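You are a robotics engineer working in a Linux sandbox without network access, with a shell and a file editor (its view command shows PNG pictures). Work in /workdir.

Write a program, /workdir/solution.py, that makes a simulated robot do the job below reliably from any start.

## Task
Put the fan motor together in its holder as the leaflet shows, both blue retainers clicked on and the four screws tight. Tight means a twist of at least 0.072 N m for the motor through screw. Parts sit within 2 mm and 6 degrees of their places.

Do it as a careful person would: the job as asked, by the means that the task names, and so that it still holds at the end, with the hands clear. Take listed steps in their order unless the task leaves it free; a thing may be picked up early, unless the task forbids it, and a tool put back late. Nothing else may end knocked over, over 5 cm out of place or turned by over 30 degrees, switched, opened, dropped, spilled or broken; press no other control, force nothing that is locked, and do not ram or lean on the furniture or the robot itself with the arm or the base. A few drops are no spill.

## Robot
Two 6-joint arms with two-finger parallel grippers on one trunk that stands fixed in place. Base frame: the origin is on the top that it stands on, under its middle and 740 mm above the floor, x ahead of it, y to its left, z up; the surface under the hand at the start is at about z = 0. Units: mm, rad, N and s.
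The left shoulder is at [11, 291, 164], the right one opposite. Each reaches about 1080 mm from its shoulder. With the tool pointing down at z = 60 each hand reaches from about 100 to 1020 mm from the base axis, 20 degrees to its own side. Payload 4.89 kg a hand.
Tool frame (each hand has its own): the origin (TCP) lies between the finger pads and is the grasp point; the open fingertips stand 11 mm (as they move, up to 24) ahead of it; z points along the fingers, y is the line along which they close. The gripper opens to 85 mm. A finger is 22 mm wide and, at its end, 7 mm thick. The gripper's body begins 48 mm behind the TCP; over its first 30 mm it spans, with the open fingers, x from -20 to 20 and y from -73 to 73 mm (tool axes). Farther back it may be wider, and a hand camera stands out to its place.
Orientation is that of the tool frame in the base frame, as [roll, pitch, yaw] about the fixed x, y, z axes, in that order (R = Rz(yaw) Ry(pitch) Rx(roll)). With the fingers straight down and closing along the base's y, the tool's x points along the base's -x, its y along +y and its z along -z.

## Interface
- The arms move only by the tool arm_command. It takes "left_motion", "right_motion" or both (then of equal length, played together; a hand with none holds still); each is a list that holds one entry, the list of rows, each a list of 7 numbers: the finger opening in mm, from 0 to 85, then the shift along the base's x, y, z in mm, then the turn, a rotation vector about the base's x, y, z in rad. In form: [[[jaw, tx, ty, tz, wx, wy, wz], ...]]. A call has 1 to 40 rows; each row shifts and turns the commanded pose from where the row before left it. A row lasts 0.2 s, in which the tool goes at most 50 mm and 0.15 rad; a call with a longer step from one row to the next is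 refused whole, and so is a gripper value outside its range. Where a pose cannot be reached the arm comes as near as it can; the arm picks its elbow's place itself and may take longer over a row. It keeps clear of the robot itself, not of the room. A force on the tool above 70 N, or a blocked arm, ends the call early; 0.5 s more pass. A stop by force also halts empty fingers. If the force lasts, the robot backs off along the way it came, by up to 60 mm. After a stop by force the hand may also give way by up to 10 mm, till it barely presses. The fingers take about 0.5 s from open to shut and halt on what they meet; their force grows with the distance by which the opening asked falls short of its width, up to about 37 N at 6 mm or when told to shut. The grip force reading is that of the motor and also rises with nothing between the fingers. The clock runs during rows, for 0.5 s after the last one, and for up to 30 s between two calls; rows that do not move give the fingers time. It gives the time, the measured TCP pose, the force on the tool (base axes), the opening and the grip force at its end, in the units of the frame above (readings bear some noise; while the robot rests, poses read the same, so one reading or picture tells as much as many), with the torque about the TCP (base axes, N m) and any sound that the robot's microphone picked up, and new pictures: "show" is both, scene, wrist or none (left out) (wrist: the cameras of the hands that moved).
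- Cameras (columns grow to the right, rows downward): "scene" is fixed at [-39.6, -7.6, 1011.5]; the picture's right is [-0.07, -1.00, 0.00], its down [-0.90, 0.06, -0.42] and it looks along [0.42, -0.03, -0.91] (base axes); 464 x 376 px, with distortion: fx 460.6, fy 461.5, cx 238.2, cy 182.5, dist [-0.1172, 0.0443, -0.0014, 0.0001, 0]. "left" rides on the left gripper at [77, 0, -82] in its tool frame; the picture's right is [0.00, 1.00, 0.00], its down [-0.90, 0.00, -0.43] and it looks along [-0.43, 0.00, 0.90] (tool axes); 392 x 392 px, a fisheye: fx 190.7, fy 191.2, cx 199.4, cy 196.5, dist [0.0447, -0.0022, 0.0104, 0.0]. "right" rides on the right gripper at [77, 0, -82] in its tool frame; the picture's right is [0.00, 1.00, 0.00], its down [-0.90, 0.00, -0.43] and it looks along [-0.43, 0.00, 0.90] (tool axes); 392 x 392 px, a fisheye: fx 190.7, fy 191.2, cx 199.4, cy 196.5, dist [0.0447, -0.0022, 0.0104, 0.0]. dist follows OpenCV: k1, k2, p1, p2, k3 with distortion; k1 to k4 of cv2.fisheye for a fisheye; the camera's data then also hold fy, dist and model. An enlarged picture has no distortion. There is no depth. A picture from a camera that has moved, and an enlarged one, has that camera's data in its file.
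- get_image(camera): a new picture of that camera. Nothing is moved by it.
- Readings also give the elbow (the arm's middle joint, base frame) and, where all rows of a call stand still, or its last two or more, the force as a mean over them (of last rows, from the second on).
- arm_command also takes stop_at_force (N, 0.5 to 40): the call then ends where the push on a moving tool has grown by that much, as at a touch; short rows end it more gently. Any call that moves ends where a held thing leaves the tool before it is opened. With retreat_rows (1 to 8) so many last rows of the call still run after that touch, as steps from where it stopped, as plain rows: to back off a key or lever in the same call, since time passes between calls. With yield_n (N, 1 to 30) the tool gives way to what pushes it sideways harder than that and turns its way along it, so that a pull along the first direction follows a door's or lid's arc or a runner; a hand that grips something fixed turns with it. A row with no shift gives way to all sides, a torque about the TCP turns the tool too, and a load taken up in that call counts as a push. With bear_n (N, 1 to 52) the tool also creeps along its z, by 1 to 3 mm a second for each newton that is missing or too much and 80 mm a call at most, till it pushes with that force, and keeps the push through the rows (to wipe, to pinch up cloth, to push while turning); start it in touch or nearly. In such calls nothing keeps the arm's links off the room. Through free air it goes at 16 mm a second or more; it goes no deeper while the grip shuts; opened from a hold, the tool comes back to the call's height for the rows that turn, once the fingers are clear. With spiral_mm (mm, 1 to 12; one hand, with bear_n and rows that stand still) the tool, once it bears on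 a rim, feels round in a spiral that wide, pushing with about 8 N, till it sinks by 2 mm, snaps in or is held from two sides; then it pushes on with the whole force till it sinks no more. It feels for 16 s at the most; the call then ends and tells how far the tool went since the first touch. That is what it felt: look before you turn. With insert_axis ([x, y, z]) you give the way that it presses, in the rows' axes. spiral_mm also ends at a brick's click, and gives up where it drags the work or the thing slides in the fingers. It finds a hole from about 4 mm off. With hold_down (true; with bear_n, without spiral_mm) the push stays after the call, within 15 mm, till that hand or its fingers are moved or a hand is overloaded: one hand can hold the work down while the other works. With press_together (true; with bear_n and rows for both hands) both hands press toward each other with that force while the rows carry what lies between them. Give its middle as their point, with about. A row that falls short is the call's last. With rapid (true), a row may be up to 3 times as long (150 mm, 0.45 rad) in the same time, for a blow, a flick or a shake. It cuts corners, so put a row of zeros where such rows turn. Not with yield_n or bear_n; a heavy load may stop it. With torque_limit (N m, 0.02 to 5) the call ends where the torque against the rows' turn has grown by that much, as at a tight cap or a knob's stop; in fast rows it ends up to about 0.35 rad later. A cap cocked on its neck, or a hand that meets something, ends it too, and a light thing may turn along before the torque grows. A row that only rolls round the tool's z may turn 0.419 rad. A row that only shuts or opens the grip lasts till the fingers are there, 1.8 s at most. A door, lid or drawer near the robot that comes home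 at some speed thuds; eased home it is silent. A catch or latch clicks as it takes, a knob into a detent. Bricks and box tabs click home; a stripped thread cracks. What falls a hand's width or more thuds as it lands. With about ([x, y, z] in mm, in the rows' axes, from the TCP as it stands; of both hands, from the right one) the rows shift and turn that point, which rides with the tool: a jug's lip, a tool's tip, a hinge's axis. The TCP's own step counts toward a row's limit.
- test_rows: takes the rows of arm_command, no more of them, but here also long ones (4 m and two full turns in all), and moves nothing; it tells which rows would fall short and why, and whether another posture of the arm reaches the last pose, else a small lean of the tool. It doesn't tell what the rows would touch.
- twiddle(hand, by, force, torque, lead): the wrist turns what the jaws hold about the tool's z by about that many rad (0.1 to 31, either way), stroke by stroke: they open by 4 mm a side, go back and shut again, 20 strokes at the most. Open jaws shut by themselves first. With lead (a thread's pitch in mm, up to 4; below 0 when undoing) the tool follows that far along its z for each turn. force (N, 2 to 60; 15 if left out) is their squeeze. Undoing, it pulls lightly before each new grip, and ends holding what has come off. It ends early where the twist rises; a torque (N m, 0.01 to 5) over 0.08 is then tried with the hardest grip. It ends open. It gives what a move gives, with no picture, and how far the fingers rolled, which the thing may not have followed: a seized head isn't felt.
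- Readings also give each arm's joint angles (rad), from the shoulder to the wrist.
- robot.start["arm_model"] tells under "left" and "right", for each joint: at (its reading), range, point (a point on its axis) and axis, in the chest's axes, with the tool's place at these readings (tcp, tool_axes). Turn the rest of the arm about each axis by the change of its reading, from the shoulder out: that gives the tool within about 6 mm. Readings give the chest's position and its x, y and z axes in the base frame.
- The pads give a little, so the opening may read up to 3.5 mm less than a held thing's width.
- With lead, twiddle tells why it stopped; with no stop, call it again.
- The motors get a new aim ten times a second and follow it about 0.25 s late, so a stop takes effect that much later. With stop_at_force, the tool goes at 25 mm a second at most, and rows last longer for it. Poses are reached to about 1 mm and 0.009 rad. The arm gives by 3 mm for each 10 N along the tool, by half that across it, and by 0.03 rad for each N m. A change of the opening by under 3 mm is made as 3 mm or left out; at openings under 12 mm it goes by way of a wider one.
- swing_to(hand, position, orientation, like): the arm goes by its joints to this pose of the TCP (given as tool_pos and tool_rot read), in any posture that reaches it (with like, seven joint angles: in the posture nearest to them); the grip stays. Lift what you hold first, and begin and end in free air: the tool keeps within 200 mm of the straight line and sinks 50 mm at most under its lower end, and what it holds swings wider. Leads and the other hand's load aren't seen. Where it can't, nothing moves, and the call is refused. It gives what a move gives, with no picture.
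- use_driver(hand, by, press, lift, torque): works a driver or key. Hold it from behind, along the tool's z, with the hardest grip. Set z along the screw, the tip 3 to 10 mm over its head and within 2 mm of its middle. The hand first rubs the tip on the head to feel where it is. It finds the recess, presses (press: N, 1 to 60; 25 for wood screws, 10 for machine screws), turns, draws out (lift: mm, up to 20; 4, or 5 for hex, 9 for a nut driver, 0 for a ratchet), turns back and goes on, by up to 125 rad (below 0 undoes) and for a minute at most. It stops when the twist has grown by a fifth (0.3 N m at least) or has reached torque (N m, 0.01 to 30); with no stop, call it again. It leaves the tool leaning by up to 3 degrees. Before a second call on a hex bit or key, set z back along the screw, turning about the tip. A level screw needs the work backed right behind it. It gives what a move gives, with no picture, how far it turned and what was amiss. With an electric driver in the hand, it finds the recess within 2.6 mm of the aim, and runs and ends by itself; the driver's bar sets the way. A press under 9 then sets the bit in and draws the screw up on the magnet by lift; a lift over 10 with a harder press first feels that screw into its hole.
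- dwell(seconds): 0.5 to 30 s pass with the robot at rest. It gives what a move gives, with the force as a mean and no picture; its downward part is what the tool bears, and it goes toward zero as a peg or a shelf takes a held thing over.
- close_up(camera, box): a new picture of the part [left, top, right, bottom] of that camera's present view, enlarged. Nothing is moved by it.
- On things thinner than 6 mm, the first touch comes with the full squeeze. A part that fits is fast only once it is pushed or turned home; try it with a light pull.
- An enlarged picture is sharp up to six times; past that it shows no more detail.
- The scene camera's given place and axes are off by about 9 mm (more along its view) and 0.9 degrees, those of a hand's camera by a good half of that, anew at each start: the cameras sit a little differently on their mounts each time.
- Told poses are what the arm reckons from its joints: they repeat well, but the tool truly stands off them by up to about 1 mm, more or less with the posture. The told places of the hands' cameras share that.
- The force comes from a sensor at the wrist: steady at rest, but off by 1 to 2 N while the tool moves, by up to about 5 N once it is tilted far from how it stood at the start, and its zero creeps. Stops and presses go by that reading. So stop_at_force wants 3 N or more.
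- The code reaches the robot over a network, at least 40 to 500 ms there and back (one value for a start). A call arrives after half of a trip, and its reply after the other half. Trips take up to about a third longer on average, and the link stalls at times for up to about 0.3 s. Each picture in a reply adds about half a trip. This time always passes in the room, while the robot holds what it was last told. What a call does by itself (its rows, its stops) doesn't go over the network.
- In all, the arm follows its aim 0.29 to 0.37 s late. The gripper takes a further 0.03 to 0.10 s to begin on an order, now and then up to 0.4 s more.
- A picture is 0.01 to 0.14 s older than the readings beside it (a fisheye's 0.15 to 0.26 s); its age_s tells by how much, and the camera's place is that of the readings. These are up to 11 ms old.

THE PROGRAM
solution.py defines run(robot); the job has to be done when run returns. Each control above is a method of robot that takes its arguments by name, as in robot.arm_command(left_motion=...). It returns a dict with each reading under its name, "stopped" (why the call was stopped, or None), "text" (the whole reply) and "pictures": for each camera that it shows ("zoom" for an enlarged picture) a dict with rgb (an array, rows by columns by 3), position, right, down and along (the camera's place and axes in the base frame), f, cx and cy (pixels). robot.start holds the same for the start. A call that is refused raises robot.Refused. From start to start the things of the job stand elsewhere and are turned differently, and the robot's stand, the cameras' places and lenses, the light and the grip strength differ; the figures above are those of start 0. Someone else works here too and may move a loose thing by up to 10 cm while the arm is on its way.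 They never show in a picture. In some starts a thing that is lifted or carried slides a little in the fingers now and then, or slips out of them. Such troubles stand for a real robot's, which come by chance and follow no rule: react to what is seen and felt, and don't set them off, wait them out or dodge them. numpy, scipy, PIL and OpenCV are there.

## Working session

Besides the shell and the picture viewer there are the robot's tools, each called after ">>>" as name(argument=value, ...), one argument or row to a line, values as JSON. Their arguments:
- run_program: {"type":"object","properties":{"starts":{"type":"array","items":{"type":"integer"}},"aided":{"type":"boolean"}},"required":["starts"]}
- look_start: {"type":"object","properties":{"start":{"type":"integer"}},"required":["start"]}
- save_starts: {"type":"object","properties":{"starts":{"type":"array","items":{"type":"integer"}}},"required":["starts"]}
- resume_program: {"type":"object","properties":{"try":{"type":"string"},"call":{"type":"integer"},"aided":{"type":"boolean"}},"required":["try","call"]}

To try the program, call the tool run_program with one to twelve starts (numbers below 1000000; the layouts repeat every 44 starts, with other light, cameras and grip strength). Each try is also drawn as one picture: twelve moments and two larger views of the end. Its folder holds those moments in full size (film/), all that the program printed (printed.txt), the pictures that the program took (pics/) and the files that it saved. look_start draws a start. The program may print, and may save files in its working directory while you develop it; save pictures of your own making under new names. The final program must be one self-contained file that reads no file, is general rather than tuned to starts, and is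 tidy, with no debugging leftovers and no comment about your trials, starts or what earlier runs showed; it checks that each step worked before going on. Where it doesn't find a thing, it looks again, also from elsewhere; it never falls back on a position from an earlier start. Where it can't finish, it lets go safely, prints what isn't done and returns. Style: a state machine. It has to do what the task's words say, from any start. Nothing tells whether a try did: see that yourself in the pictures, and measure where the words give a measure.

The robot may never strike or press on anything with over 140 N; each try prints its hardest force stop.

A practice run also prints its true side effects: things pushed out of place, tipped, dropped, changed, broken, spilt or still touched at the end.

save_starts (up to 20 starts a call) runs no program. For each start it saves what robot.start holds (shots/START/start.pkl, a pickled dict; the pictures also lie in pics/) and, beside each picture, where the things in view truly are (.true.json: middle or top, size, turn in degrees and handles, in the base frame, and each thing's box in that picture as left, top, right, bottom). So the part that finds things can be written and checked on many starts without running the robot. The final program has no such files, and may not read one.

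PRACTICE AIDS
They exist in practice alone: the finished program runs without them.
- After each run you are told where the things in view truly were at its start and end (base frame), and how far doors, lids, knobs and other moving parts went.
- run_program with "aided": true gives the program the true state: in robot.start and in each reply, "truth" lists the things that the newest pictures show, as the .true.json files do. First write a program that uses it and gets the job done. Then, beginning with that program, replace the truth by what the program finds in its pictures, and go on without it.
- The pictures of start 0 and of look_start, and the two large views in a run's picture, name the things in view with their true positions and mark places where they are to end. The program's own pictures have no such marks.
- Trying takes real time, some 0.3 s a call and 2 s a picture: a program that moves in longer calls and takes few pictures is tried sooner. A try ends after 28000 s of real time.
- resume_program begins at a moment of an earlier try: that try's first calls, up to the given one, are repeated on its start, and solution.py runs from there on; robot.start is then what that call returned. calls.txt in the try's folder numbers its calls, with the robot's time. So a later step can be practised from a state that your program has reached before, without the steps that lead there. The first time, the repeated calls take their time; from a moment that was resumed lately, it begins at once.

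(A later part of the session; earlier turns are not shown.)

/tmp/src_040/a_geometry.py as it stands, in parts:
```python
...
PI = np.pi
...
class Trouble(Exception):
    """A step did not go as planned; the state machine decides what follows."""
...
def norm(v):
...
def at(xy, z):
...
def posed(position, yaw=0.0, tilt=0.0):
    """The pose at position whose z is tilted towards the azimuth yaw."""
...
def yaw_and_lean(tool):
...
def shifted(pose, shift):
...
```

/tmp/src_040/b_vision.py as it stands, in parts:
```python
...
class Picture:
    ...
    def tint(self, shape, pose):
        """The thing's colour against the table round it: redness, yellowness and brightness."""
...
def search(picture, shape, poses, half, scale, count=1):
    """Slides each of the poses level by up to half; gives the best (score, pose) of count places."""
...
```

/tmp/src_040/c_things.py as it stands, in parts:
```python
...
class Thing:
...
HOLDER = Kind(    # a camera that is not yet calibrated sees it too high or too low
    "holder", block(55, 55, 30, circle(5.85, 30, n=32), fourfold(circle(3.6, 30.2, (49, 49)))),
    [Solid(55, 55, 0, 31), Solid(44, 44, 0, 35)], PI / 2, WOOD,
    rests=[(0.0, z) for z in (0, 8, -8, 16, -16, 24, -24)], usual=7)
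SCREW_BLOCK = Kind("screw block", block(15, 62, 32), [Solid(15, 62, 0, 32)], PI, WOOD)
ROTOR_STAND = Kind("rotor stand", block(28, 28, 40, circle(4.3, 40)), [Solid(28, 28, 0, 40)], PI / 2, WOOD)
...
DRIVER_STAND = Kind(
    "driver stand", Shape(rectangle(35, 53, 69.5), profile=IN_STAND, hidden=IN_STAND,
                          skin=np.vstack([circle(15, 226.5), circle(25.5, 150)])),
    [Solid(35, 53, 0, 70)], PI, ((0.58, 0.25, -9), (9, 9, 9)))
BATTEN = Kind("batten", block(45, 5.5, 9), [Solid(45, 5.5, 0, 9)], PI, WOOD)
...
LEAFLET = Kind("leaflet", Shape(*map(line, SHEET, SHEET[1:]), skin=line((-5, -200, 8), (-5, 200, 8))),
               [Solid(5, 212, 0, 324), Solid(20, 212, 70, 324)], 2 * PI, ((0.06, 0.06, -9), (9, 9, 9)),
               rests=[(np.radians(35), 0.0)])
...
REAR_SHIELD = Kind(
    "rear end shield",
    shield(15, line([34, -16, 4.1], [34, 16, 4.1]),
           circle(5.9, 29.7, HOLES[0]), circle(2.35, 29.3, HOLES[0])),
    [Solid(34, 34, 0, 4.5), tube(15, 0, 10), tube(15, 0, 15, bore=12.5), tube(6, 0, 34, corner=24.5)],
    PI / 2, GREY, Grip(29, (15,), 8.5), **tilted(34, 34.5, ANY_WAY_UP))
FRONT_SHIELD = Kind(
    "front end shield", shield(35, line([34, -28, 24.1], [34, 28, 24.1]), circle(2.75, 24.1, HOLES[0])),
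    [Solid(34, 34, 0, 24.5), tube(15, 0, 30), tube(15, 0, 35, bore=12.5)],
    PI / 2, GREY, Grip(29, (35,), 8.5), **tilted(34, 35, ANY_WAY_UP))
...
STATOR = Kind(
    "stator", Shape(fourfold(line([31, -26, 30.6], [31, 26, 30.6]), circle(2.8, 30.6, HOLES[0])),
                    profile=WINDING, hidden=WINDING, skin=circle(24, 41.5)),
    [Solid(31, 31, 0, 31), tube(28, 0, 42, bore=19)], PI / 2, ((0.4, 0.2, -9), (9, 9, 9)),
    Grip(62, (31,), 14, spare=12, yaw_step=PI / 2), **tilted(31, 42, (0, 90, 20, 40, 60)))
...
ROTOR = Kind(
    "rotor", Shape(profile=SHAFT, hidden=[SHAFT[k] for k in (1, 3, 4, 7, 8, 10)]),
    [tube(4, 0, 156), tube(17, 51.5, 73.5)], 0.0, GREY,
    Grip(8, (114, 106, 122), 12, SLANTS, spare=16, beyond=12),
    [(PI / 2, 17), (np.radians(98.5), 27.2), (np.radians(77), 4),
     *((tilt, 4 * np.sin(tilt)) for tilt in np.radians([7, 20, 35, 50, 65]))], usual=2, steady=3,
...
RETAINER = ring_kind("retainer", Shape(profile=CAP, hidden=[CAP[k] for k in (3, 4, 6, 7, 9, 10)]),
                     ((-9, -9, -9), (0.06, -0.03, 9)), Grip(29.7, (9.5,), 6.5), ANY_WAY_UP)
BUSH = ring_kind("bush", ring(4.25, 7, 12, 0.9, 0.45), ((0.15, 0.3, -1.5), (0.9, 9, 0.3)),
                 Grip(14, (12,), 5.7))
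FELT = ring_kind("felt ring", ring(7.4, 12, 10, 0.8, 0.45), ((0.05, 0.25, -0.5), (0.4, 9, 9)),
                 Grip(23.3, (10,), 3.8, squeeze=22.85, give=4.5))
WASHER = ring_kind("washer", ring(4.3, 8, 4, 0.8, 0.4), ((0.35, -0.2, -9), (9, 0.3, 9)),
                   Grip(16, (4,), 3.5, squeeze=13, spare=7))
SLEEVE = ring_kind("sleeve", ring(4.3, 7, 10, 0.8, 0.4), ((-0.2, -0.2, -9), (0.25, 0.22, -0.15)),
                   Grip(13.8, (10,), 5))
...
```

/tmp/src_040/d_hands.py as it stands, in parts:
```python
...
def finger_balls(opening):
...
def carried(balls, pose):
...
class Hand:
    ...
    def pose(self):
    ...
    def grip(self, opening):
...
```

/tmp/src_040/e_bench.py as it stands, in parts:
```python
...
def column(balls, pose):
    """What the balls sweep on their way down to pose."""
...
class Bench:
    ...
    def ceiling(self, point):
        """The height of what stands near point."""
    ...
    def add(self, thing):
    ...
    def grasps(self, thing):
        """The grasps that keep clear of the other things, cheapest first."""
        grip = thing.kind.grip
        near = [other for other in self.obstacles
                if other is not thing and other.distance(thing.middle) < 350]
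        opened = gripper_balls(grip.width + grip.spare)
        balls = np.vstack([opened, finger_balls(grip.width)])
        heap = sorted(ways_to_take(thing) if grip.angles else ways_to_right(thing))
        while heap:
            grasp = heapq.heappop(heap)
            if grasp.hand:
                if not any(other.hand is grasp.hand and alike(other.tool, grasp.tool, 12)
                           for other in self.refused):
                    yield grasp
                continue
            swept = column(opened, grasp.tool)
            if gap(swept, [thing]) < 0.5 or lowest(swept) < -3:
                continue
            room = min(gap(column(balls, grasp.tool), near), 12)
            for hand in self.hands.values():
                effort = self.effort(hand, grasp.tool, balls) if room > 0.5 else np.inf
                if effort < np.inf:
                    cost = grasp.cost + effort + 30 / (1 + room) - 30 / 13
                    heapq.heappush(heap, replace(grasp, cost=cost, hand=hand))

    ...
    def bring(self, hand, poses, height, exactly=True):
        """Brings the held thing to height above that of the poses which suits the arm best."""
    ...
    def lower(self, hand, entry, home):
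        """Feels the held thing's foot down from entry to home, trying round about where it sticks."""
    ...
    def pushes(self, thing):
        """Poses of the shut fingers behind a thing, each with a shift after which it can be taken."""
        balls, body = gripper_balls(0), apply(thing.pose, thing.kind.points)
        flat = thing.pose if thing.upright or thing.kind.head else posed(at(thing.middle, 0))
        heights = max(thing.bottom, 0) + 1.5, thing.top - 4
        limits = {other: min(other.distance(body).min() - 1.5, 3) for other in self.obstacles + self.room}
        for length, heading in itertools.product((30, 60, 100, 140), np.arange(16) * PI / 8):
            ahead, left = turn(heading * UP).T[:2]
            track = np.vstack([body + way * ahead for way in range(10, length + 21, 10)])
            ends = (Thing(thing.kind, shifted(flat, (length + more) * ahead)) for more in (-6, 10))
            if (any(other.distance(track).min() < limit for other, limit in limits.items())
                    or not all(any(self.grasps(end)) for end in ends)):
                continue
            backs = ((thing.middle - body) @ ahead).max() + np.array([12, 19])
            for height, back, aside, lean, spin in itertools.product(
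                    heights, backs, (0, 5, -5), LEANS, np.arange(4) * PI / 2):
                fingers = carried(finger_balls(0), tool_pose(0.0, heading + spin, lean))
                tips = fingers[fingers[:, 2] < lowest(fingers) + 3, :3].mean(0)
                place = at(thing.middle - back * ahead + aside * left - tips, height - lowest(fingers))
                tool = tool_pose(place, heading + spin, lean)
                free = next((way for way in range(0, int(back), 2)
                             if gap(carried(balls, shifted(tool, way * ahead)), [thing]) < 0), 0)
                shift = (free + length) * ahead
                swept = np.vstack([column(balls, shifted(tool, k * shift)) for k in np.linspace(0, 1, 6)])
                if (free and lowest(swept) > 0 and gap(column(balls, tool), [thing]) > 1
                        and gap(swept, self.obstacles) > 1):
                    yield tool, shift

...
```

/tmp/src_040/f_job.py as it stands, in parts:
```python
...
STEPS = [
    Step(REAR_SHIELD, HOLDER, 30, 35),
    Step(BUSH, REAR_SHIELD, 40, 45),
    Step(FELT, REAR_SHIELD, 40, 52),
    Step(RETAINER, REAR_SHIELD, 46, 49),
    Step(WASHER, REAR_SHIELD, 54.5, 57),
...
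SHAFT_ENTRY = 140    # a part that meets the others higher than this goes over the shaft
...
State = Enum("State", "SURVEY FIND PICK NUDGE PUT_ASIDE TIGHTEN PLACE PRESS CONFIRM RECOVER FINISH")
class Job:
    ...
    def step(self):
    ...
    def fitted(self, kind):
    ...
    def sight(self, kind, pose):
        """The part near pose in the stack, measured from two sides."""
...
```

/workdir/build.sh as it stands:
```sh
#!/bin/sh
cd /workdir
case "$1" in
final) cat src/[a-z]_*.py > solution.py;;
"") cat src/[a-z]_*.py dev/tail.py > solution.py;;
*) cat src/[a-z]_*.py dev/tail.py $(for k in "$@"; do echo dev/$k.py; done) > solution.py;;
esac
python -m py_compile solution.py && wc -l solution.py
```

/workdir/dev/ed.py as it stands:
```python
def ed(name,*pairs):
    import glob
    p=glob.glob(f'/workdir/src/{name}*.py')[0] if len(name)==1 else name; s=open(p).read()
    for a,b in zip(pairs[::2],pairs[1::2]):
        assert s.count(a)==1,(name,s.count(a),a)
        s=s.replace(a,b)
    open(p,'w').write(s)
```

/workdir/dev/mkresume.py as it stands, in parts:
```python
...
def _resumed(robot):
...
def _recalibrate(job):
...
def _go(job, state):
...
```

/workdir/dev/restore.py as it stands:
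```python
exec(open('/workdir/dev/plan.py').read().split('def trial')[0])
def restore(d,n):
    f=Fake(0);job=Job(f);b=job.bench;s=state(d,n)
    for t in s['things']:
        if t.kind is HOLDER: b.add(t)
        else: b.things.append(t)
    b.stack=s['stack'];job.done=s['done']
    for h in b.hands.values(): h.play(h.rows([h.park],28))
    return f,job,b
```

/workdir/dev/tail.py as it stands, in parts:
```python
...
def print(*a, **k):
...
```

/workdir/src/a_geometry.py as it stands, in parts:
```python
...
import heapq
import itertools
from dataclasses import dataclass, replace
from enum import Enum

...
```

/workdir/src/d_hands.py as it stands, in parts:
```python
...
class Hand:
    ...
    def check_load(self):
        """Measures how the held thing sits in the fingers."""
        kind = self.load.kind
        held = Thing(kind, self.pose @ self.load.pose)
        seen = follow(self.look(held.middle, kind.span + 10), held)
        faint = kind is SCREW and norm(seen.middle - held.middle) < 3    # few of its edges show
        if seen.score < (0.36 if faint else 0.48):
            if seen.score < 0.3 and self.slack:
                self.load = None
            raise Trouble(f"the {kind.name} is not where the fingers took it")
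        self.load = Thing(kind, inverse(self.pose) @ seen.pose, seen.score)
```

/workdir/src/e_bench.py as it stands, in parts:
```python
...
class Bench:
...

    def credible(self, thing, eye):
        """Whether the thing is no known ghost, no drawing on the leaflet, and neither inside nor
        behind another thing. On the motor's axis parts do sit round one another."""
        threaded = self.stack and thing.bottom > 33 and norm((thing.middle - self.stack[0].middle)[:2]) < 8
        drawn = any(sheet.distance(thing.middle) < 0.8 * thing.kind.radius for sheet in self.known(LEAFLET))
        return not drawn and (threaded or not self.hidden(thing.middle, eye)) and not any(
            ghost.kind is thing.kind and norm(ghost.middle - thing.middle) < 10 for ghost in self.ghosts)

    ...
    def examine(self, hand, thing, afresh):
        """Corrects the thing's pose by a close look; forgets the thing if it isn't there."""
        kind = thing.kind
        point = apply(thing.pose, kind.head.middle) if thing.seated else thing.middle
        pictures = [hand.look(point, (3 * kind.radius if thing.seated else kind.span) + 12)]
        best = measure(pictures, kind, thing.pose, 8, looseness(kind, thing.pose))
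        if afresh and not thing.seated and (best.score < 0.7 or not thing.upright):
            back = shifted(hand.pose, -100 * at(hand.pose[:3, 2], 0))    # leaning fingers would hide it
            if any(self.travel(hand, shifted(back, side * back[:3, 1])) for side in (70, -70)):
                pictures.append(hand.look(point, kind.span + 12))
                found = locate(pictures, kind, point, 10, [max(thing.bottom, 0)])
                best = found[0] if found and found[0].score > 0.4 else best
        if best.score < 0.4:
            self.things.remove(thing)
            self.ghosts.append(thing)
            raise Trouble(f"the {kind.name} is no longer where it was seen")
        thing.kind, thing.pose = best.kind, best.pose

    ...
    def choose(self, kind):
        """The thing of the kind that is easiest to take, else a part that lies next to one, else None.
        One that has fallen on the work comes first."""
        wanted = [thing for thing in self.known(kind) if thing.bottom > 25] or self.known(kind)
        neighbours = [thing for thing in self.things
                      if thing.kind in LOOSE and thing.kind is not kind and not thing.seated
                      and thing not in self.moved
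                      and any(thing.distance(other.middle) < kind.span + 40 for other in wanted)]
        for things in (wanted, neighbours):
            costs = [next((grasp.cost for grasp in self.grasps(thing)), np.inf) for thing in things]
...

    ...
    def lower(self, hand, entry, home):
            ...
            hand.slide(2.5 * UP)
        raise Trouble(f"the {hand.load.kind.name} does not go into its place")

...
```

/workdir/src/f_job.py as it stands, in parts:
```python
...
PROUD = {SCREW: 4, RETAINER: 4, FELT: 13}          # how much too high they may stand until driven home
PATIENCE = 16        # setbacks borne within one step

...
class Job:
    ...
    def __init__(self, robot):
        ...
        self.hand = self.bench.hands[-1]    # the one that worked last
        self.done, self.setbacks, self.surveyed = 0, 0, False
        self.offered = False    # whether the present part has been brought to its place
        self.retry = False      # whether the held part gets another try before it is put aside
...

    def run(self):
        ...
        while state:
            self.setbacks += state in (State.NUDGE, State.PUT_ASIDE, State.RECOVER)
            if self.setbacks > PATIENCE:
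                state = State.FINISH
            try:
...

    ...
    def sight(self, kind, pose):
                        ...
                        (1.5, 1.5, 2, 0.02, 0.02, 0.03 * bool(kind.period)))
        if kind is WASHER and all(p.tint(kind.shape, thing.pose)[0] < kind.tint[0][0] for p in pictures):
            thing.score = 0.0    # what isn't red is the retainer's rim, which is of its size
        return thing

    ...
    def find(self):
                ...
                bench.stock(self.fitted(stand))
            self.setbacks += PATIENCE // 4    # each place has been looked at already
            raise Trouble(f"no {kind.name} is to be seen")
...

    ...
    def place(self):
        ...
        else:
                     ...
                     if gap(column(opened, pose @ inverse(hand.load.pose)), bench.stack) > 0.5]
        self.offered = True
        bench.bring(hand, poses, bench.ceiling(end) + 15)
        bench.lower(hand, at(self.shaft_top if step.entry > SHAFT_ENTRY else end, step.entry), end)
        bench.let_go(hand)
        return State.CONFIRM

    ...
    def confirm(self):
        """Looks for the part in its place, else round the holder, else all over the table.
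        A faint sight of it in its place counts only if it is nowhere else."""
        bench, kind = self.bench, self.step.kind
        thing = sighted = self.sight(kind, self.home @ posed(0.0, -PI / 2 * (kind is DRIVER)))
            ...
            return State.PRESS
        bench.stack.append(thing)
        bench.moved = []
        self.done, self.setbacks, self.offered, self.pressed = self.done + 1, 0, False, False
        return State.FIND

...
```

View /tmp/m.png

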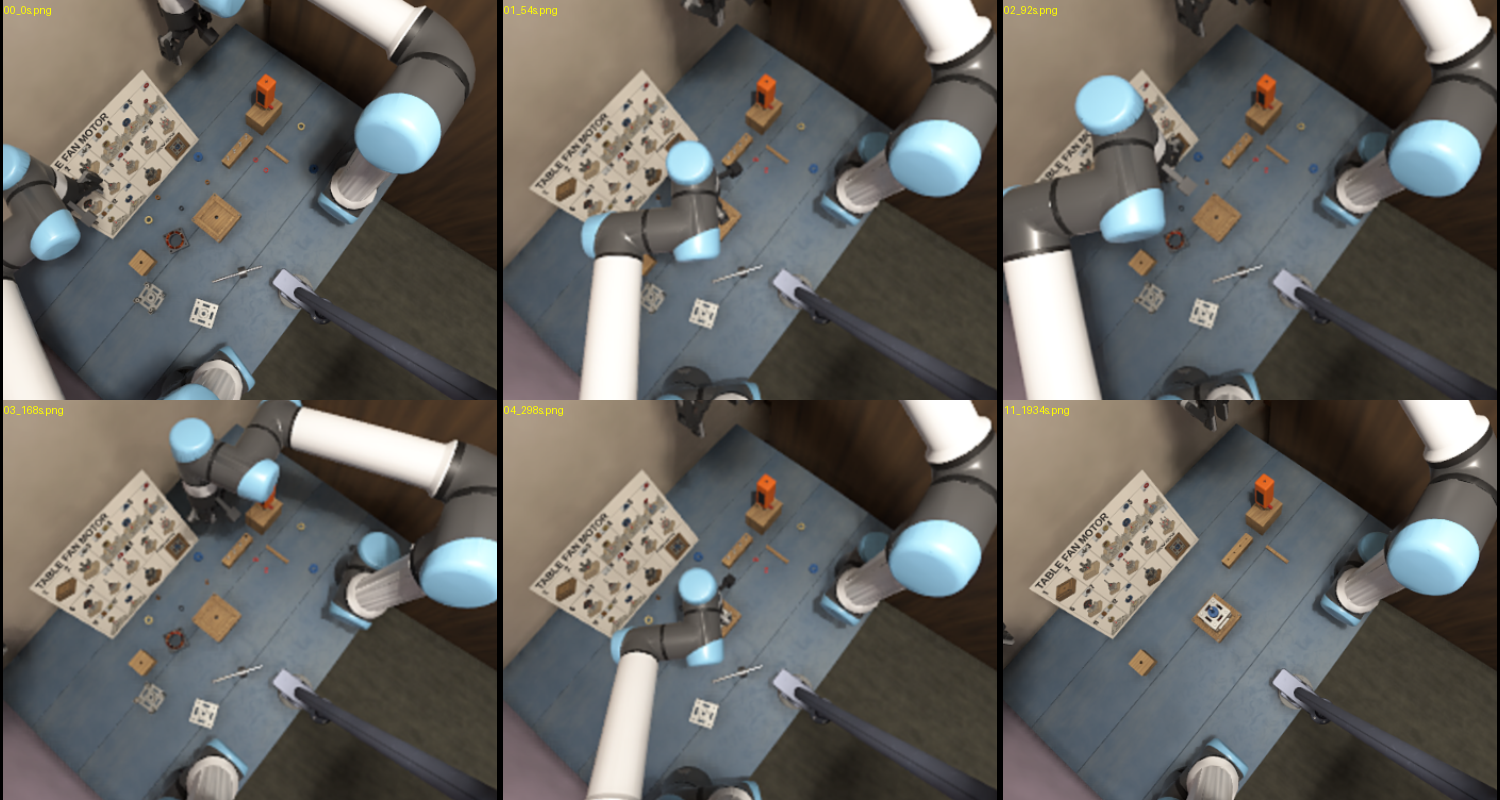

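```bash
cd /workdir && python - <<'EOF'
import glob,re,numpy as np
rows=[]
for f in sorted(glob.glob('runs/03[1-5]_*/log.txt')):
    L=open(f).read().split('\n'); st=None; bm=None; touches=0; fm=None
    for l in L:
        if '== STATE' in l:
            if st==('PLACE','2') and bm is not None: rows.append([f.split('/')[1],bm,touches,None])
            st=tuple(l.split('STATE ')[1].split()[:2]); touches=0
        if st==('CONFIRM','1') and 'sighted bush' in l: bm=np.array(re.search(r'miss \[(.*?)\]',l).group(1).split(),float)[:2]
        if st==('PLACE','2') and 'TOUCH' in l: touches+=1
        if st==('CONFIRM','2') and 'sighted felt' in l and rows and rows[-1][3] is None: rows[-1][3]=np.array(re.search(r'miss \[(.*?)\]',l).group(1).split(),float)
print(len(rows),'bush off',np.percentile([np.linalg.norm(r[1]) for r in rows],[10,50,90,100]).round(2))
for r in sorted(rows,key=lambda r:-np.linalg.norm(r[1]))[:8]+[r for r in rows if r[2]>2]: print(*r)
EOF
cat > /tmp/plate.py <<'EOF'
exec(open('/workdir/dev/restore.py').read())
f,job,b=restore('035_start112',200)
b.stack=b.stack[:1]; c=b.stack[0].pose[:3,3]; print(c)
for d in ((25,-7),(23,0),(0,24),(-24,5),(-5,-25),(30,3),(28,12)):
    th=Thing(BUSH,posed(at(c,34.1)+[*d,0])); b.things.append(th); t0=time.time()
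    g=next(b.grasps(th),None); b.things.remove(th)
    p=None if g else next(b.pushes(th),None)
    print(d,'grasp',g and (g.hand.side,g.direct,np.degrees(yaw_and_lean(g.tool)).round(),g.held[:3,3]),'push',p and p[1],'%.0fs'%(time.time()-t0))
th=Thing(FELT,posed(at(c,40))); b.things.append(th); g=next(b.grasps(th),None); print('felt',g and (g.direct,np.degrees(yaw_and_lean(g.tool)).round(),g.held[:3,3]))
EOF
OMP_NUM_THREADS=1 timeout 500 python /tmp/plate.py
```

```text
36 bush off [0.22 0.54 0.82 1.03]
035_start116 [-0.97 -0.35] 0 [-0.79 -0.05  0.36]
031_start65 [-0.64 -0.79] 0 [ 0.18 -0.53  0.21]
035_start110 [-0.51 -0.8 ] 0 [-0.17 -0.35  0.22]
031_start70 [-0.77 -0.29] 0 [-1.08  0.96  0.11]
031_start70 [-0.77 -0.29] 1 [-0.34 -0.6   0.44]
031_start72 [ 0.14 -0.81] 0 [-0.18 -0.53  0.65]
033_start98 [ 0.76 -0.01] 1 [-0.36  0.27  0.57]
033_start100 [0.65 0.36] 0 [ 0.43  0.72 -0.31]
031_start67 [ 0.43 -0.25] 14 [ 2.37 -1.55 -0.66]
```

```bash
cd /workdir && python - <<'EOF'
import glob,re,numpy as np
V=lambda l,k: np.array(re.search(k+r' \[(.*?)\]',l).group(1).split(),float)
for f in sorted(glob.glob('runs/03[1-5]_*/log.txt')):
    st=None; r=b=None; t=0; out=None
    for l in open(f):
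        if '== STATE' in l: st=tuple(l.split('STATE ')[1].split()[:2])
        if st==('FIND','15') and 'sighted rotor' in l: r=V(l,'foot')+(V(l,'mid')-V(l,'foot'))*104/78
        if st==('CONFIRM','15') and 'sighted bush' in l: b,m=V(l,'mid'),V(l,'miss')
        if st==('PLACE','16') and 'TOUCH' in l: t+=1
        if st==('CONFIRM','16') and 'sighted felt' in l and out is None: out=V(l,'mid'); 
    if out is not None and r is not None: print(f.split('/')[1],'bush-axis',m[:2],'bush-shaft',(b-r)[:2].round(2),'felt-bush',(out-b).round(2),'touch',t)
EOF
(OMP_NUM_THREADS=1 timeout 240 python -u /tmp/plate.py 2>&1 | tail -12)
```

```text
031_start66 bush-axis [-0.5   0.15] bush-shaft [ 0.3  -0.28] felt-bush [-0.62  0.62 -1.44] touch 0
031_start68 bush-axis [-0.29  0.58] bush-shaft [-0.18 -0.57] felt-bush [ 0.47  0.23 -1.26] touch 0
031_start70 bush-axis [-0.84 -0.77] bush-shaft [-0.25 -0.24] felt-bush [ 0.98  0.72 -1.31] touch 0
031_start73 bush-axis [0.45 0.32] bush-shaft [0.21 0.1 ] felt-bush [-0.54 -0.07  1.03] touch 1
031_start74 bush-axis [ 0.29 -0.44] bush-shaft [-0.15 -0.31] felt-bush [-0.28  0.58  0.49] touch 0
031_start75 bush-axis [0.84 0.55] bush-shaft [0.73 0.22] felt-bush [-0.29 -0.69 -0.78] touch 0
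035_start109 bush-axis [-0.18  1.28] bush-shaft [ 0.16 -0.5 ] felt-bush [ 0.03 -0.35 -0.67] touch 0
035_start111 bush-axis [-0.43  0.67] bush-shaft [0.31 0.13] felt-bush [ 0.09 -0.49 -0.28] touch 0
035_start112 bush-axis [0.28 0.79] bush-shaft [-0.02 -0.01] felt-bush [-0.18 -0.7  -0.92] touch 0
035_start113 bush-axis [ 0.87 -0.43] bush-shaft [ 0.05 -0.61] felt-bush [ 0.16  0.09 -0.89] touch 1
035_start116 bush-axis [0.04 0.1 ] bush-shaft [0.49 0.31] felt-bush [-0.8   0.11 -0.64] touch 0
035_start117 bush-axis [0.57 1.07] bush-shaft [ 0.6  -0.07] felt-bush [-0.72 -0.06 -1.37] touch 4
035_start118 bush-axis [-0.58 -0.47] bush-shaft [-0.18 -0.25] felt-bush [ 0.72  0.24 -1.95] touch 0
[319.75 -24.74  30.09]
(25, -7) grasp None push [154.   0.   0.] 85s
(23, 0) grasp None push None 102s
```

```bash
cd /workdir && python - <<'EOF'
exec(open('/workdir/dev/ed.py').read())
ed('e', '''    def credible(self, thing, eye):
''', '''    def threaded(self, thing):
        """Whether the thing is on the motor's axis."""
        return self.stack and thing.bottom > 33 and norm((thing.middle - self.stack[0].middle)[:2]) < 8

    def credible(self, thing, eye):
''',
'''        threaded = self.stack and thing.bottom > 33 and norm((thing.middle - self.stack[0].middle)[:2]) < 8
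''', '',
'(threaded or not self.hidden', '(self.threaded(thing) or not self.hidden',
'''        One that has fallen on the work comes first."""
''', '''        One that has fallen on the work comes first, after any other part that blocks the motor's axis."""
        blocking = [thing for thing in self.things if thing.kind.name != kind.name and self.threaded(thing)]
''',
'for things in (wanted, neighbours):', 'for things in (blocking, wanted, neighbours):')
ed('f', '''PATIENCE = 16 ''', '''REDNESS = {WASHER: 0.35, BUSH: 0.2}                # what is paler is the rim of a part of much their size
PATIENCE = 16 ''',
'''        self.done, self.setbacks, self.surveyed = 0, 0, False
''', '''        self.done, self.setbacks, self.surveyed = 0, Counter(), False
''',
'''            self.setbacks += state in (State.NUDGE, State.PUT_ASIDE, State.RECOVER)
            if self.setbacks > PATIENCE:
''', '''            self.setbacks[self.done] += state in (State.NUDGE, State.PUT_ASIDE, State.RECOVER)
            if self.setbacks[self.done] > PATIENCE:
''',
'''        if kind is WASHER and all(p.tint(kind.shape, thing.pose)[0] < kind.tint[0][0] for p in pictures):
            thing.score = 0.0    # what isn't red is the retainer's rim, which is of its size
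''', '''        if kind in REDNESS and all(p.tint(kind.shape, thing.pose)[0] < REDNESS[kind] for p in pictures):
            thing.score = 0.0
''',
'self.setbacks += PATIENCE // 4', 'self.setbacks[self.done] += PATIENCE // 4',
'''        self.offered = True
        bench.bring(hand, poses, bench.ceiling(end) + 15)
        bench.lower(hand, at(self.shaft_top if step.entry > SHAFT_ENTRY else end, step.entry), end)
''', '''        entry = self.shaft_top if step.entry > SHAFT_ENTRY else end
        self.offered = True
        bench.bring(hand, poses, bench.ceiling(end) + 15)
        bench.lower(hand, at(self.fitted(BUSH).middle if step.kind is FELT else entry, step.entry), end)
''',
'''        A faint sight of it in its place counts only if it is nowhere else."""
''', '''        A faint sight of it in its place counts only if it is nowhere else. No shaft holds the rear
        bush yet while the felt goes over it: if it has sprung out, its step is taken up again."""
''',
'''        bench.stack.append(thing)
        bench.moved = []
        self.done, self.setbacks, self.offered, self.pressed = self.done + 1, 0, False, False
''', '''        if kind is FELT and self.step.on is REAR_SHIELD:
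            if self.sight(BUSH, self.fitted(BUSH).pose).score < 0.38:
                bench.stack.pop()
                bench.things.append(thing)
                self.done, self.pressed = self.done - 1, False
                raise Trouble("the bush is no longer in the felt ring")
        bench.stack.append(thing)
        bench.moved = []
        self.done, self.offered, self.pressed = self.done + 1, False, False
''')
ed('a', 'import itertools\n', 'import itertools\nfrom collections import Counter\n')
EOF
grep -n setbacks dev/*.py | head
cat > /tmp/r134.py <<'EOF'
def run(robot):
    job = _resumed(robot); b = job.bench; R = np.radians
    b.add(Thing(HOLDER, posed([320, -25, 0])))
    b.things += [Thing(ROTOR_STAND, posed([405.5, 220, 0])), Thing(BATTEN, posed([305, -310, 0])), Thing(LEAFLET, posed([539, 22, 0], 0, R(35))),
                 Thing(STATOR, posed([371, 106, 0], R(-25))), Thing(FRONT_SHIELD, posed([168, 215, 0], R(22))), Thing(SLEEVE, posed([430, 21, 0])), Thing(FELT, posed([303, -439, 0])), Thing(BUSH, posed([511, 42, 0])),
                 Thing(WASHER, posed([348, -252, 0])), Thing(WASHER, posed([300, -245, 0])), Thing(RETAINER, posed([501, -142, 0])), Thing(RETAINER, posed([182, -345, 0]))]
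    r = posed([0, 0, 17], R(146), PI / 2); b.things.append(Thing(ROTOR, shifted(r, at(np.array([164, 67, 0]) - Thing(ROTOR, r).middle, 0))))
    b.add(Thing(SCREW_BLOCK, posed([410, -235, 0]))); b.add(Thing(DRIVER_STAND, posed([419, -385, 0])))
    b.stack = [Thing(REAR_SHIELD, posed([320, -25, 30])), Thing(BUSH, posed([319.3, -24.3, 40]))]
    job.done, job.offered = 2, True
    _recalibrate(job); job.hand = b.hands[1]; job.hand.jaw = 32.3
    b.stack[0] = job.sight(REAR_SHIELD, b.stack[0].pose)
    del STEPS[4:]
    _go(job, State.CONFIRM)
EOF
python dev/mkresume.py 2 /tmp/r134.py; ls shots | grep -c 134; awk 'length>110{print FILENAME": "FNR}' src/*.py
```

```text
0
```

>>> save_starts(
  starts=[134],
)

```text
shots/134: start.pkl, pics/000_scene.true.json, pics/000_right.true.json, pics/000_left.true.json
```

```bash
cd /workdir && python dev/mkresume.py 134 /tmp/r134.py && ./build.sh resume
```

```text
2025 solution.py
```

>>> resume_program(
  try="041_start134",
  call=199,
  aided=true,
)

```text
start 134: the program ran to its end; ended at 1242 s after 413 calls; force stops 1, the hardest at 70 N; side effects: none; picture: runs/045_start134/film.png
truly, at the start (base frame, mm): rear end shield middle [321.0, 284.0, 17.0], turned 6.0 degrees; wound stator middle [371.0, 106.0, 21.0], turned -25.0 degrees; front end shield middle [168.0, 215.0, 18.0], turned 22.0 degrees; motor rotor middle [164.0, 67.0, 17.0], turned 146.0 degrees; black spacer sleeve middle [430.0, 21.0, 5.0], turned -120.0 degrees; oil felt ring middle [303.0, -439.0, 5.0], turned 153.0 degrees; bronze bush middle [511.0, 42.0, 6.0], turned -6.0 degrees; red thrust washer middle [348.0, -252.0, 2.0], turned -116.0 degrees; oil felt ring middle [485.0, 114.0, 5.0], turned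 -44.0 degrees; bronze bush middle [421.0, -95.0, 6.0], turned 99.0 degrees; red thrust washer middle [300.0, -245.0, 2.0], turned -79.0 degrees; blue bearing retainer middle [501.0, -142.0, 5.0], turned -173.0 degrees; blue bearing retainer middle [182.0, -345.0, 5.0], turned -103.0 degrees; motor through screw middle [410.0, -190.0, 30.0], turned -90.0 degrees; motor through screw middle [410.0, -220.0, 30.0], turned -90.0 degrees; motor through screw middle [410.0, -250.0, 30.0], turned -90.0 degrees
truly, at the end (base frame, mm): rear end shield middle [320.0, -25.0, 47.0], turned 0.0 degrees; wound stator middle [371.0, 106.0, 21.0], turned -25.0 degrees; front end shield middle [168.0, 215.0, 18.0], turned 22.0 degrees; motor rotor middle [117.0, -13.0, 17.0], turned 147.0 degrees; oil felt ring middle [303.0, -439.0, 5.0], turned 153.0 degrees; bronze bush middle [320.0, -26.0, 46.0], turned -4.0 degrees; red thrust washer middle [348.0, -252.0, 2.0], turned -116.0 degrees; oil felt ring middle [320.0, -25.0, 45.0], turned -34.0 degrees; bronze bush middle [343.0, -21.0, 39.0], turned 0.0 degrees; red thrust washer middle [300.0, -245.0, 2.0], turned -79.0 degrees; blue bearing retainer middle [320.0, -25.0, 51.0], turned -174.0 degrees; blue bearing retainer middle [182.0, -345.0, 5.0], turned -103.0 degrees; motor through screw middle [410.0, -190.0, 30.0], turned -90.0 degrees; motor through screw middle [410.0, -220.0, 30.0], turned -90.0 degrees; motor through screw middle [410.0, -250.0, 30.0], turned -90.0 degrees; motor through screw middle [410.0, -280.0, 30.0], turned -90.0 degrees
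truly, parts that move: electric cross screwdriver shaft turns from 0 (shut) to 360 (open) degrees: -0 at the start, -0 to -0 on the way, -0 at the end
confirm: the bush is no longer in the felt ring
confirm: the bush does not sit in its place
pick: the fingers did not close on the bush
pick: the fingers did not close on the bush
pick: the fingers did not close on the bush
pick: the fingers did not close on the bush
pick: the right hand was stopped: stopped in row 1 (right hand): the force on the tool passed its limit at 70 N (the readings are from after the stop); the commanded pose is now the measured one
pick: the fingers did not close on the bush
pick: the fingers did not close on the bush
pick: neither hand can get at the bush
confirm: the retainer does not sit in its place
```

```bash
cd /workdir && W=175 ./lg 045_start134 20 330 | grep -v "measure\|locate" | awk '!/STATE (RECOVER|FIND)/' | head -64; grep -n -B7 -A3 "passed its limit" runs/045_start134/log.txt | cut -c1-150 | head -14
```

```text
  21  451.1 calibrated right [ 3.28  3.81 -2.46] [-1.6   4.89 -1.95] bias [ 0.08 -0.07  0.  ] holder [320.19 -24.91] -0.24619720458901787
  21  451.1 moved by [0.19 0.09 0.  ]
  29  471.1 sighted rear end shield foot [320.59 -25.32  28.44] mid [320.55 -25.31  45.44] yaw 0.1 tilt 0.1 sc 0.53 miss [ 0.36 -0.4  -1.56] | TRUE [320.0, -25.0, 47.0] yaw 0.
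  29  471.1 == STATE CONFIRM 2 felt ring cpu 2
  36  485.2 sighted felt ring foot [320.73 -25.53  39.04] mid [320.73 -25.59  44.04] yaw 0.1 tilt 0.7 sc 0.66 miss [ 0.14 -0.27 -0.96] | TRUE [320.0, -25.0, 45.0] yaw -43.0 ti
  36  485.2 == STATE PRESS 2 felt ring cpu 2
  49  503.1 == STATE CONFIRM 2 felt ring cpu 2
  55  511.2 sighted felt ring foot [319.93 -24.76  38.61] mid [319.92 -24.7   43.61] yaw 0.1 tilt 0.7 sc 0.65 miss [-0.66  0.62 -1.39] | TRUE [320.0, -25.0, 45.0] yaw -43.0 ti
  61  519.8 sighted bush foot [319.44 -22.73  40.18] mid [319.43 -22.72  46.18] yaw 0.0 tilt 0.2 sc 0.00 miss [-0.06  1.49  0.18] | TRUE [345.0, -32.0, 40.0] yaw 8.0 tilt 180 
  61  519.8 PRINT confirm: the bush is no longer in the felt ring
  62  521.5 == STATE CONFIRM 1 bush cpu 3
  68  529.6 sighted bush foot [319.67 -25.11  39.2 ] mid [319.66 -25.1   45.2 ] yaw 0.1 tilt 0.1 sc 0.00 miss [-0.92  0.22 -0.8 ] | TRUE [345.0, -32.0, 40.0] yaw 8.0 tilt 180 
  76  546.2 seek bush [320.19 -24.91  30.  ] -> bush foot [344.63 -32.3   34.3 ] mid [344.63 -32.3   40.3 ] yaw 0.0 tilt 0.0 sc 0.62 | TRUE [345.0, -32.0, 40.0] yaw 8.0 tilt 1
  76  546.2 PRINT confirm: the bush does not sit in its place
  77  555.0 == STATE PICK 1 bush cpu 11
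  79  562.7 grasp right [319.84 -24.62  69.02] [-14.94   0.23] held [ 0.    0.   30.41] 
  80  562.7 examined felt ring foot [321.23 -24.45  38.69] mid [321.2  -24.4   43.69] yaw 0.1 tilt 0.6 sc 0.65 | TRUE [320.0, -25.0, 45.0] yaw -43.0 tilt 0 z [40.0, 50.0] d=[ 
  82  567.4 grasp right [321.02 -24.31  69.14] [-14.9    0.45] held [ 0.    0.   30.45] 
  87  574.9 load right in tool [-0.77  0.94 30.18] felt ring foot [321.36 -24.05  76.53] mid [321.32 -24.04  81.53] yaw -15.1 tilt 0.5 sc 0.69 | TRUE [320.0, -25.0, 83.0] yaw 
  87  574.9 == STATE PUT_ASIDE 1 bush cpu 16
  95  599.3 == STATE PICK 1 bush cpu 24
  97  610.4 grasp right [344.63 -32.3   68.5 ] [-75.   0.] held [ 0.   0.  34.2] 
  98  610.4 examined bush foot [345.26 -31.81  34.3 ] mid [345.26 -31.81  40.3 ] yaw 0.0 tilt 0.0 sc 0.62 | TRUE [345.0, -32.0, 40.0] yaw 8.0 tilt 180 z [34.0, 46.0] d=[0.26 0
 100  616.1 grasp right [345.26 -31.81  68.5 ] [-75.   0.] held [ 0.   0.  34.2] 
 103  622.4 PRINT pick: the fingers did not close on the bush
 106  627.2 == STATE PICK 1 bush cpu 33
 108  635.5 grasp right [345.26 -31.81  68.5 ] [-75.   0.] held [ 0.   0.  34.2] 
 109  635.5 examined bush foot [346.01 -31.43  34.3 ] mid [346.01 -31.43  40.3 ] yaw 0.0 tilt 0.0 sc 0.62 | TRUE [345.0, -32.0, 40.0] yaw 7.0 tilt 180 z [34.0, 46.0] d=[1.01 0
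 111  641.2 grasp right [346.01 -31.43  68.5 ] [-75.   0.] held [ 0.   0.  34.2] 
 117  650.6 PRINT pick: the fingers did not close on the bush
 120  655.0 == STATE PICK 1 bush cpu 41
 122  663.0 grasp right [346.01 -31.43  68.5 ] [-75.   0.] held [ 0.   0.  34.2] 
 123  663.0 examined bush foot [346.74 -31.6   34.3 ] mid [346.74 -31.6   40.3 ] yaw 0.0 tilt 0.0 sc 0.62 | TRUE [346.0, -32.0, 40.0] yaw 8.0 tilt 180 z [34.0, 46.0] d=[0.74 0
 125  669.4 grasp right [346.74 -31.6   68.5 ] [-90.   0.] held [ 0.   0.  34.2] 
 126  669.4 examined bush foot [346.68 -31.6   34.3 ] mid [346.68 -31.6   40.3 ] yaw 0.0 tilt 0.0 sc 0.62 | TRUE [346.0, -32.0, 40.0] yaw 8.0 tilt 180 z [34.0, 46.0] d=[0.68 0
 128  675.3 grasp right [346.68 -31.6   68.5 ] [-90.   0.] held [ 0.   0.  34.2] 
 131  681.3 PRINT pick: the fingers did not close on the bush
 134  685.5 == STATE PICK 1 bush cpu 53
 136  694.0 grasp right [346.68 -31.6   68.5 ] [-90.   0.] held [ 0.   0.  34.2] 
 137  694.0 examined bush foot [346.36 -31.1   34.3 ] mid [346.36 -31.1   40.3 ] yaw 0.0 tilt 0.0 sc 0.62 | TRUE [346.0, -31.0, 40.0] yaw 8.0 tilt 180 z [34.0, 46.0] d=[ 0.36 
 139  699.9 grasp right [346.36 -31.1   68.5 ] [-90.   0.] held [ 0.   0.  34.2] 
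 142  706.2 PRINT pick: the fingers did not close on the bush
 145  710.4 == STATE PICK 1 bush cpu 62
 147  718.4 grasp right [346.36 -31.1   68.5 ] [-90.   0.] held [ 0.   0.  34.2] 
 148  718.4 examined bush foot [347.87 -30.37  34.3 ] mid [347.87 -30.37  40.3 ] yaw 0.0 tilt 0.0 sc 0.62 | TRUE [347.0, -30.0, 40.0] yaw 8.0 tilt 180 z [34.0, 46.0] d=[ 0.87 
 150  724.2 grasp right [347.87 -30.37  68.5 ] [-90.   0.] held [ 0.   0.  34.2] 
 153  729.6 PRINT pick: the right hand was stopped: stopped in row 1 (right hand): the force on the tool passed its limit at 70 N (the readings are from after the stop); the c
 156  734.0 == STATE PICK 1 bush cpu 70
 158  742.7 grasp right [347.87 -30.37  68.5 ] [-90.   0.] held [ 0.   0.  34.2] 
 159  742.7 examined bush foot [349.43 -29.98  34.3 ] mid [349.43 -29.98  40.3 ] yaw 0.0 tilt 0.0 sc 0.62 | TRUE [349.0, -30.0, 40.0] yaw 8.0 tilt 180 z [34.0, 46.0] d=[0.43 0
 161  749.0 grasp right [349.43 -29.98  68.5 ] [-105.    0.] held [ 0.   0.  34.2] 
 162  749.0 examined bush foot [349.33 -30.19  34.3 ] mid [349.33 -30.19  40.3 ] yaw 0.0 tilt 0.0 sc 0.62 | TRUE [349.0, -30.0, 40.0] yaw 8.0 tilt 180 z [34.0, 46.0] d=[ 0.33 
 164  754.9 grasp right [349.33 -30.19  68.5 ] [-105.    0.] held [ 0.   0.  34.2] 
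 167  760.8 PRINT pick: the fingers did not close on the bush
 170  765.6 == STATE PICK 1 bush cpu 82
 172  774.2 grasp right [349.33 -30.19  68.5 ] [-105.    0.] held [ 0.   0.  34.2] 
 173  774.2 examined bush foot [349.12 -25.11  34.3 ] mid [349.12 -25.11  40.3 ] yaw 0.0 tilt 0.0 sc 0.62 | TRUE [348.0, -25.0, 40.0] yaw 4.0 tilt 180 z [34.0, 46.0] d=[ 1.12 
 175  780.3 grasp right [349.12 -25.11  68.5 ] [-105.    0.] held [ 0.   0.  34.2] 
 176  780.3 examined bush foot [348.98 -25.26  34.3 ] mid [348.98 -25.26  40.3 ] yaw 0.0 tilt 0.0 sc 0.62 | TRUE [348.0, -25.0, 40.0] yaw 4.0 tilt 180 z [34.0, 46.0] d=[ 0.98 
 178  786.5 grasp right [348.98 -25.26  68.5 ] [-105.    0.] held [ 0.   0.  34.2] 
 181  792.4 PRINT pick: the fingers did not close on the bush
 184  797.1 == STATE PICK 1 bush cpu 95
 186  805.6 grasp right [348.98 -25.26  68.5 ] [-105.    0.] held [ 0.   0.  34.2] 
 190  809.1 examined bush foot [347.36 -22.2   33.69] mid [345.4  -22.17  39.36] yaw 179.2 tilt 19.1 sc 0.62 | TRUE [345.0, -22.0, 39.0] yaw 2.0 tilt 161 z [31.0, 47.0] d=[ 0.
160- 147  718.4 grasp right [346.36 -31.1   68.5 ] [-90.   0.] held [ 0.   0.  34.2] 
161- 148  718.4   measure bush 0.80 tint [ 0.42  0.64 -1.12]
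162- 148  718.4 examined bush foot [347.87 -30.37  34.3 ] mid [347.87 -30.37  40.3 ] yaw 0.0 tilt 0.0 sc 0.62 | TRUE [347.0, -30.0, 40.0] yaw 8.0 tilt
163- 150  724.2    . arm r 8  [347.3 -30.4 106.8] [-90.   0.] F [-0.2 -0.6 -1. ] w 22.8 g 0.1   
164- 150  724.2 grasp right [347.87 -30.37  68.5 ] [-90.   0.] held [ 0.   0.  34.2] 
165- 151  726.2    . arm r 6 {'stop_at_force': 5} [348.2 -30.7  80.3] [-90.   0.] F [-0.1 -0.6 -0.5] w 22.8 g 0.0   
166- 152  728.6    . arm r 8 {'stop_at_force': 4} [348.4 -30.2  69. ] [-90.   0.] F [-0.1 -0.6  1.2] w 22.8 g 0.0   
167: 153  729.6    . arm r 2  [348.7 -30.4  70.2] [-90.   0.] F [ 0.  -1.2 -0.4] w 9.9 g 0.1 the force on the tool passed its limit at 70 N (the readi
168: 153  729.6 PRINT pick: the right hand was stopped: stopped in row 1 (right hand): the force on the tool passed its limit at 70 N (the readings ar
169- 153  729.6 == STATE RECOVER 1 bush cpu 70
170- 154  731.0    . arm r 2  [348.7 -30.4  70.2] [-90.   0.] F [-0.1 -0.8 -0.9] w 17.9 g 0.1   
171- 155  732.6    . arm r 4  [348.8 -30.5 107.3] [-90.   0.] F [ 0.  -0.5 -1. ] w 17.9 g 0.0   
```

```bash
cd /workdir && grep "sighted retainer\|sighted felt\|sighted bush" runs/045_start134/log.txt | tail -8 | cut -c1-175; python - <<'EOF'
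exec(open('/workdir/dev/ed.py').read())
ed('e', '''        balls = np.vstack([opened, finger_balls(grip.width)])
''', '''        balls = np.vstack([opened, finger_balls(grip.width + grip.spare / 2), finger_balls(grip.width)])
''',
'''                swept = np.vstack([column(balls, shifted(tool, k * shift)) for k in np.linspace(0, 1, 6)])
''', '''                swept = np.vstack([column(balls, shifted(tool, k * shift)) for k in np.linspace(0, 1, 6)] + [
                    carried(finger_balls(0), shifted(tool, way * ahead)) for way in range(0, free + length, 4)])
''')
EOF
awk 'length>110{print FILENAME": "FNR": "length}' src/*.py; grep -n "def pushes" -A30 src/e_bench.py | sed -n 11,27p
```

```text
 234  922.2 sighted bush foot [321.23 -25.08  40.41] mid [321.23 -25.08  46.41] yaw 0.1 tilt 0.0 sc 0.72 miss [0.65 0.24 0.41] | TRUE [322.0, -25.0, 46.0] yaw -5.0 tilt 0 z [4
 262  976.6 sighted felt ring foot [322.51 -24.38  39.37] mid [322.49 -24.38  44.37] yaw 0.1 tilt 0.3 sc 0.57 miss [ 1.91  0.94 -0.63] | TRUE [320.0, -26.0, 47.0] yaw -35.0 ti
 279 1000.4 sighted felt ring foot [319.74 -26.24  41.59] mid [319.72 -26.19  46.59] yaw 0.1 tilt 0.7 sc 0.64 miss [-0.87 -0.86  1.59] | TRUE [321.0, -26.0, 45.0] yaw -34.0 ti
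 286 1014.5 sighted bush foot [320.83 -26.99  40.34] mid [320.83 -27.02  46.34] yaw 0.1 tilt 0.3 sc 0.54 miss [-0.4  -1.94 -0.07] | TRUE [321.0, -26.0, 46.0] yaw -4.0 tilt 0 z
 320 1083.3 sighted retainer foot [321.57 -25.72  44.08] mid [321.57 -25.71  49.58] yaw 0.1 tilt 0.1 sc 0.66 miss [ 0.99 -0.39 -1.92] | TRUE [321.0, -25.0, 52.0] yaw -173.0 ti
 343 1119.2 sighted retainer foot [320.55 -25.32  43.32] mid [320.53 -25.38  48.82] yaw 0.1 tilt 0.6 sc 0.65 miss [-0.05 -0.06 -2.68] | TRUE [320.0, -25.0, 51.0] yaw -173.0 ti
 380 1192.7 sighted retainer foot [320.54 -24.48  45.65] mid [320.52 -24.52  51.15] yaw 0.1 tilt 0.5 sc 0.64 miss [-0.07  0.8  -0.35] | TRUE [320.0, -25.0, 51.0] yaw -174.0 ti
 411 1234.5 sighted retainer foot [319.3  -24.06  45.98] mid [319.34 -24.09  51.48] yaw 0.1 tilt 0.6 sc 0.58 miss [-1.24  1.23 -0.02] | TRUE [320.0, -25.0, 51.0] yaw -174.0 ti
src/e_bench.py: 577: 112
563-            if (any(other.distance(track).min() < limit for other, limit in limits.items())
564-                    or not all(any(self.grasps(end)) for end in ends)):
565-                continue
566-            backs = ((thing.middle - body) @ ahead).max() + np.array([12, 19])
567-            for height, back, aside, lean, spin in itertools.product(
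568-                    heights, backs, (0, 5, -5), LEANS, np.arange(4) * PI / 2):
569-                fingers = carried(finger_balls(0), tool_pose(0.0, heading + spin, lean))
570-                tips = fingers[fingers[:, 2] < lowest(fingers) + 3, :3].mean(0)
571-                place = at(thing.middle - back * ahead + aside * left - tips, height - lowest(fingers))
572-                tool = tool_pose(place, heading + spin, lean)
573-                free = next((way for way in range(0, int(back), 2)
574-                             if gap(carried(balls, shifted(tool, way * ahead)), [thing]) < 0), 0)
575-                shift = (free + length) * ahead
576-                swept = np.vstack([column(balls, shifted(tool, k * shift)) for k in np.linspace(0, 1, 6)] + [
577-                    carried(finger_balls(0), shifted(tool, way * ahead)) for way in range(0, free + length, 4)])
578-                if (free and lowest(swept) > 0 and gap(column(balls, tool), [thing]) > 1
579-                        and gap(swept, self.obstacles) > 1):
```

```bash
cd /workdir && python - <<'EOF'
exec(open('/workdir/dev/ed.py').read())
ed('e', '''                shift = (free + length) * ahead
                swept = np.vstack([column(balls, shifted(tool, k * shift)) for k in np.linspace(0, 1, 6)] + [
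                    carried(finger_balls(0), shifted(tool, way * ahead)) for way in range(0, free + length, 4)])
''', '''                shift, ways = (free + length) * ahead, range(0, free + length, 4)
                swept = np.vstack([*(column(balls, shifted(tool, k * shift)) for k in np.linspace(0, 1, 6)),
                                   *(carried(fingers, posed(place + way * ahead)) for way in ways)])
''')
EOF
for f in runs/03[0-6]_*/printed.txt runs/04[01]_*/printed.txt; do if grep -q "rotor is not where\|rotor does not" $f; then echo "$(echo $f | cut -d/ -f2): $(grep rotor $f | sed 's/the rotor //; s/is not where the fingers took it/OFF/; s/does not go into its place/STUCK/; s/is no longer where it was seen/GONE/' | tr '\n' ';' | cut -c1-150)"; fi; done
python - <<'EOF'
import glob,re,numpy as np
V=lambda l,k: np.array(re.search(k+r' ?\[(.*?)\]',l).group(1).split(),float)
for f in sorted(glob.glob('/workdir/runs/03[1-5]_*/log.txt')):
    st=None; out=[]
    for l in open(f):
        if '== STATE' in l: st=l.split('STATE ')[1].split()[0]
        if ' load ' in l and 'rotor foot' in l and 'TRUE' in l:
            out.append('%s sc%s tilt %s/%s d%s'%(st[:2],re.search(r' sc (\S+)',l).group(1),re.search(r' tilt (\S+) sc',l).group(1),re.search(r'TRUE.* tilt (\S+)',l).group(1),V(l,'d=').round(0).astype(int)))
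        if 'PRINT' in l and 'rotor does not go' in l: out.append('STUCK')
    if any('STUCK' in o or float(o.split('sc')[1][:4])<0.55 for o in out): print(f.split('/')[3],' | '.join(out)[:260])
EOF
```

```text
030_start29: place: STUCK;
030_start31: place: slipped out of the left hand;confirm: does not sit in its place;pick: slipped out of the left hand;place: OFF;place: OFF;pick: the fingers met 
031_start71: place: slipped out of the left hand (injected);confirm: does not sit in its place;place: slipped out of the left hand;confirm: does not sit in its pla
034_start103: place: slipped out of the left hand;confirm: does not sit in its place;
034_start107: pick: OFF;
035_start110: place: slipped out of the left hand (injected);confirm: does not sit in its place;not done: rotor;
035_start111: place: slipped out of the left hand (injected);confirm: does not sit in its place;
035_start113: place: slipped out of the left hand (injected);confirm: does not sit in its place;
035_start114: place: slipped out of the left hand (injected);confirm: does not sit in its place;not done: rotor;
035_start117: place: slipped out of the left hand (injected);confirm: does not sit in its place;
036_start38: place: STUCK;place: STUCK;
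036_start40: pick: OFF;place: OFF;pick: GONE;find: no rotor is to be seen;
040_start126: confirm: does not sit in its place;place: STUCK;place: STUCK;
040_start128: pick: OFF;place: STUCK;
041_start133: pick: OFF;place: OFF;
041_start136: pick: GONE;pick: OFF;place: STUCK;
031_start70 PI sc0.63 tilt 90.0/90 d[0 0 0] | PL sc0.49 tilt 0.8/0 d[0 0 0]
031_start75 PI sc0.53 tilt 90.5/90 d[0 0 0] | PL sc0.61 tilt 0.4/0 d[0 0 0]
```

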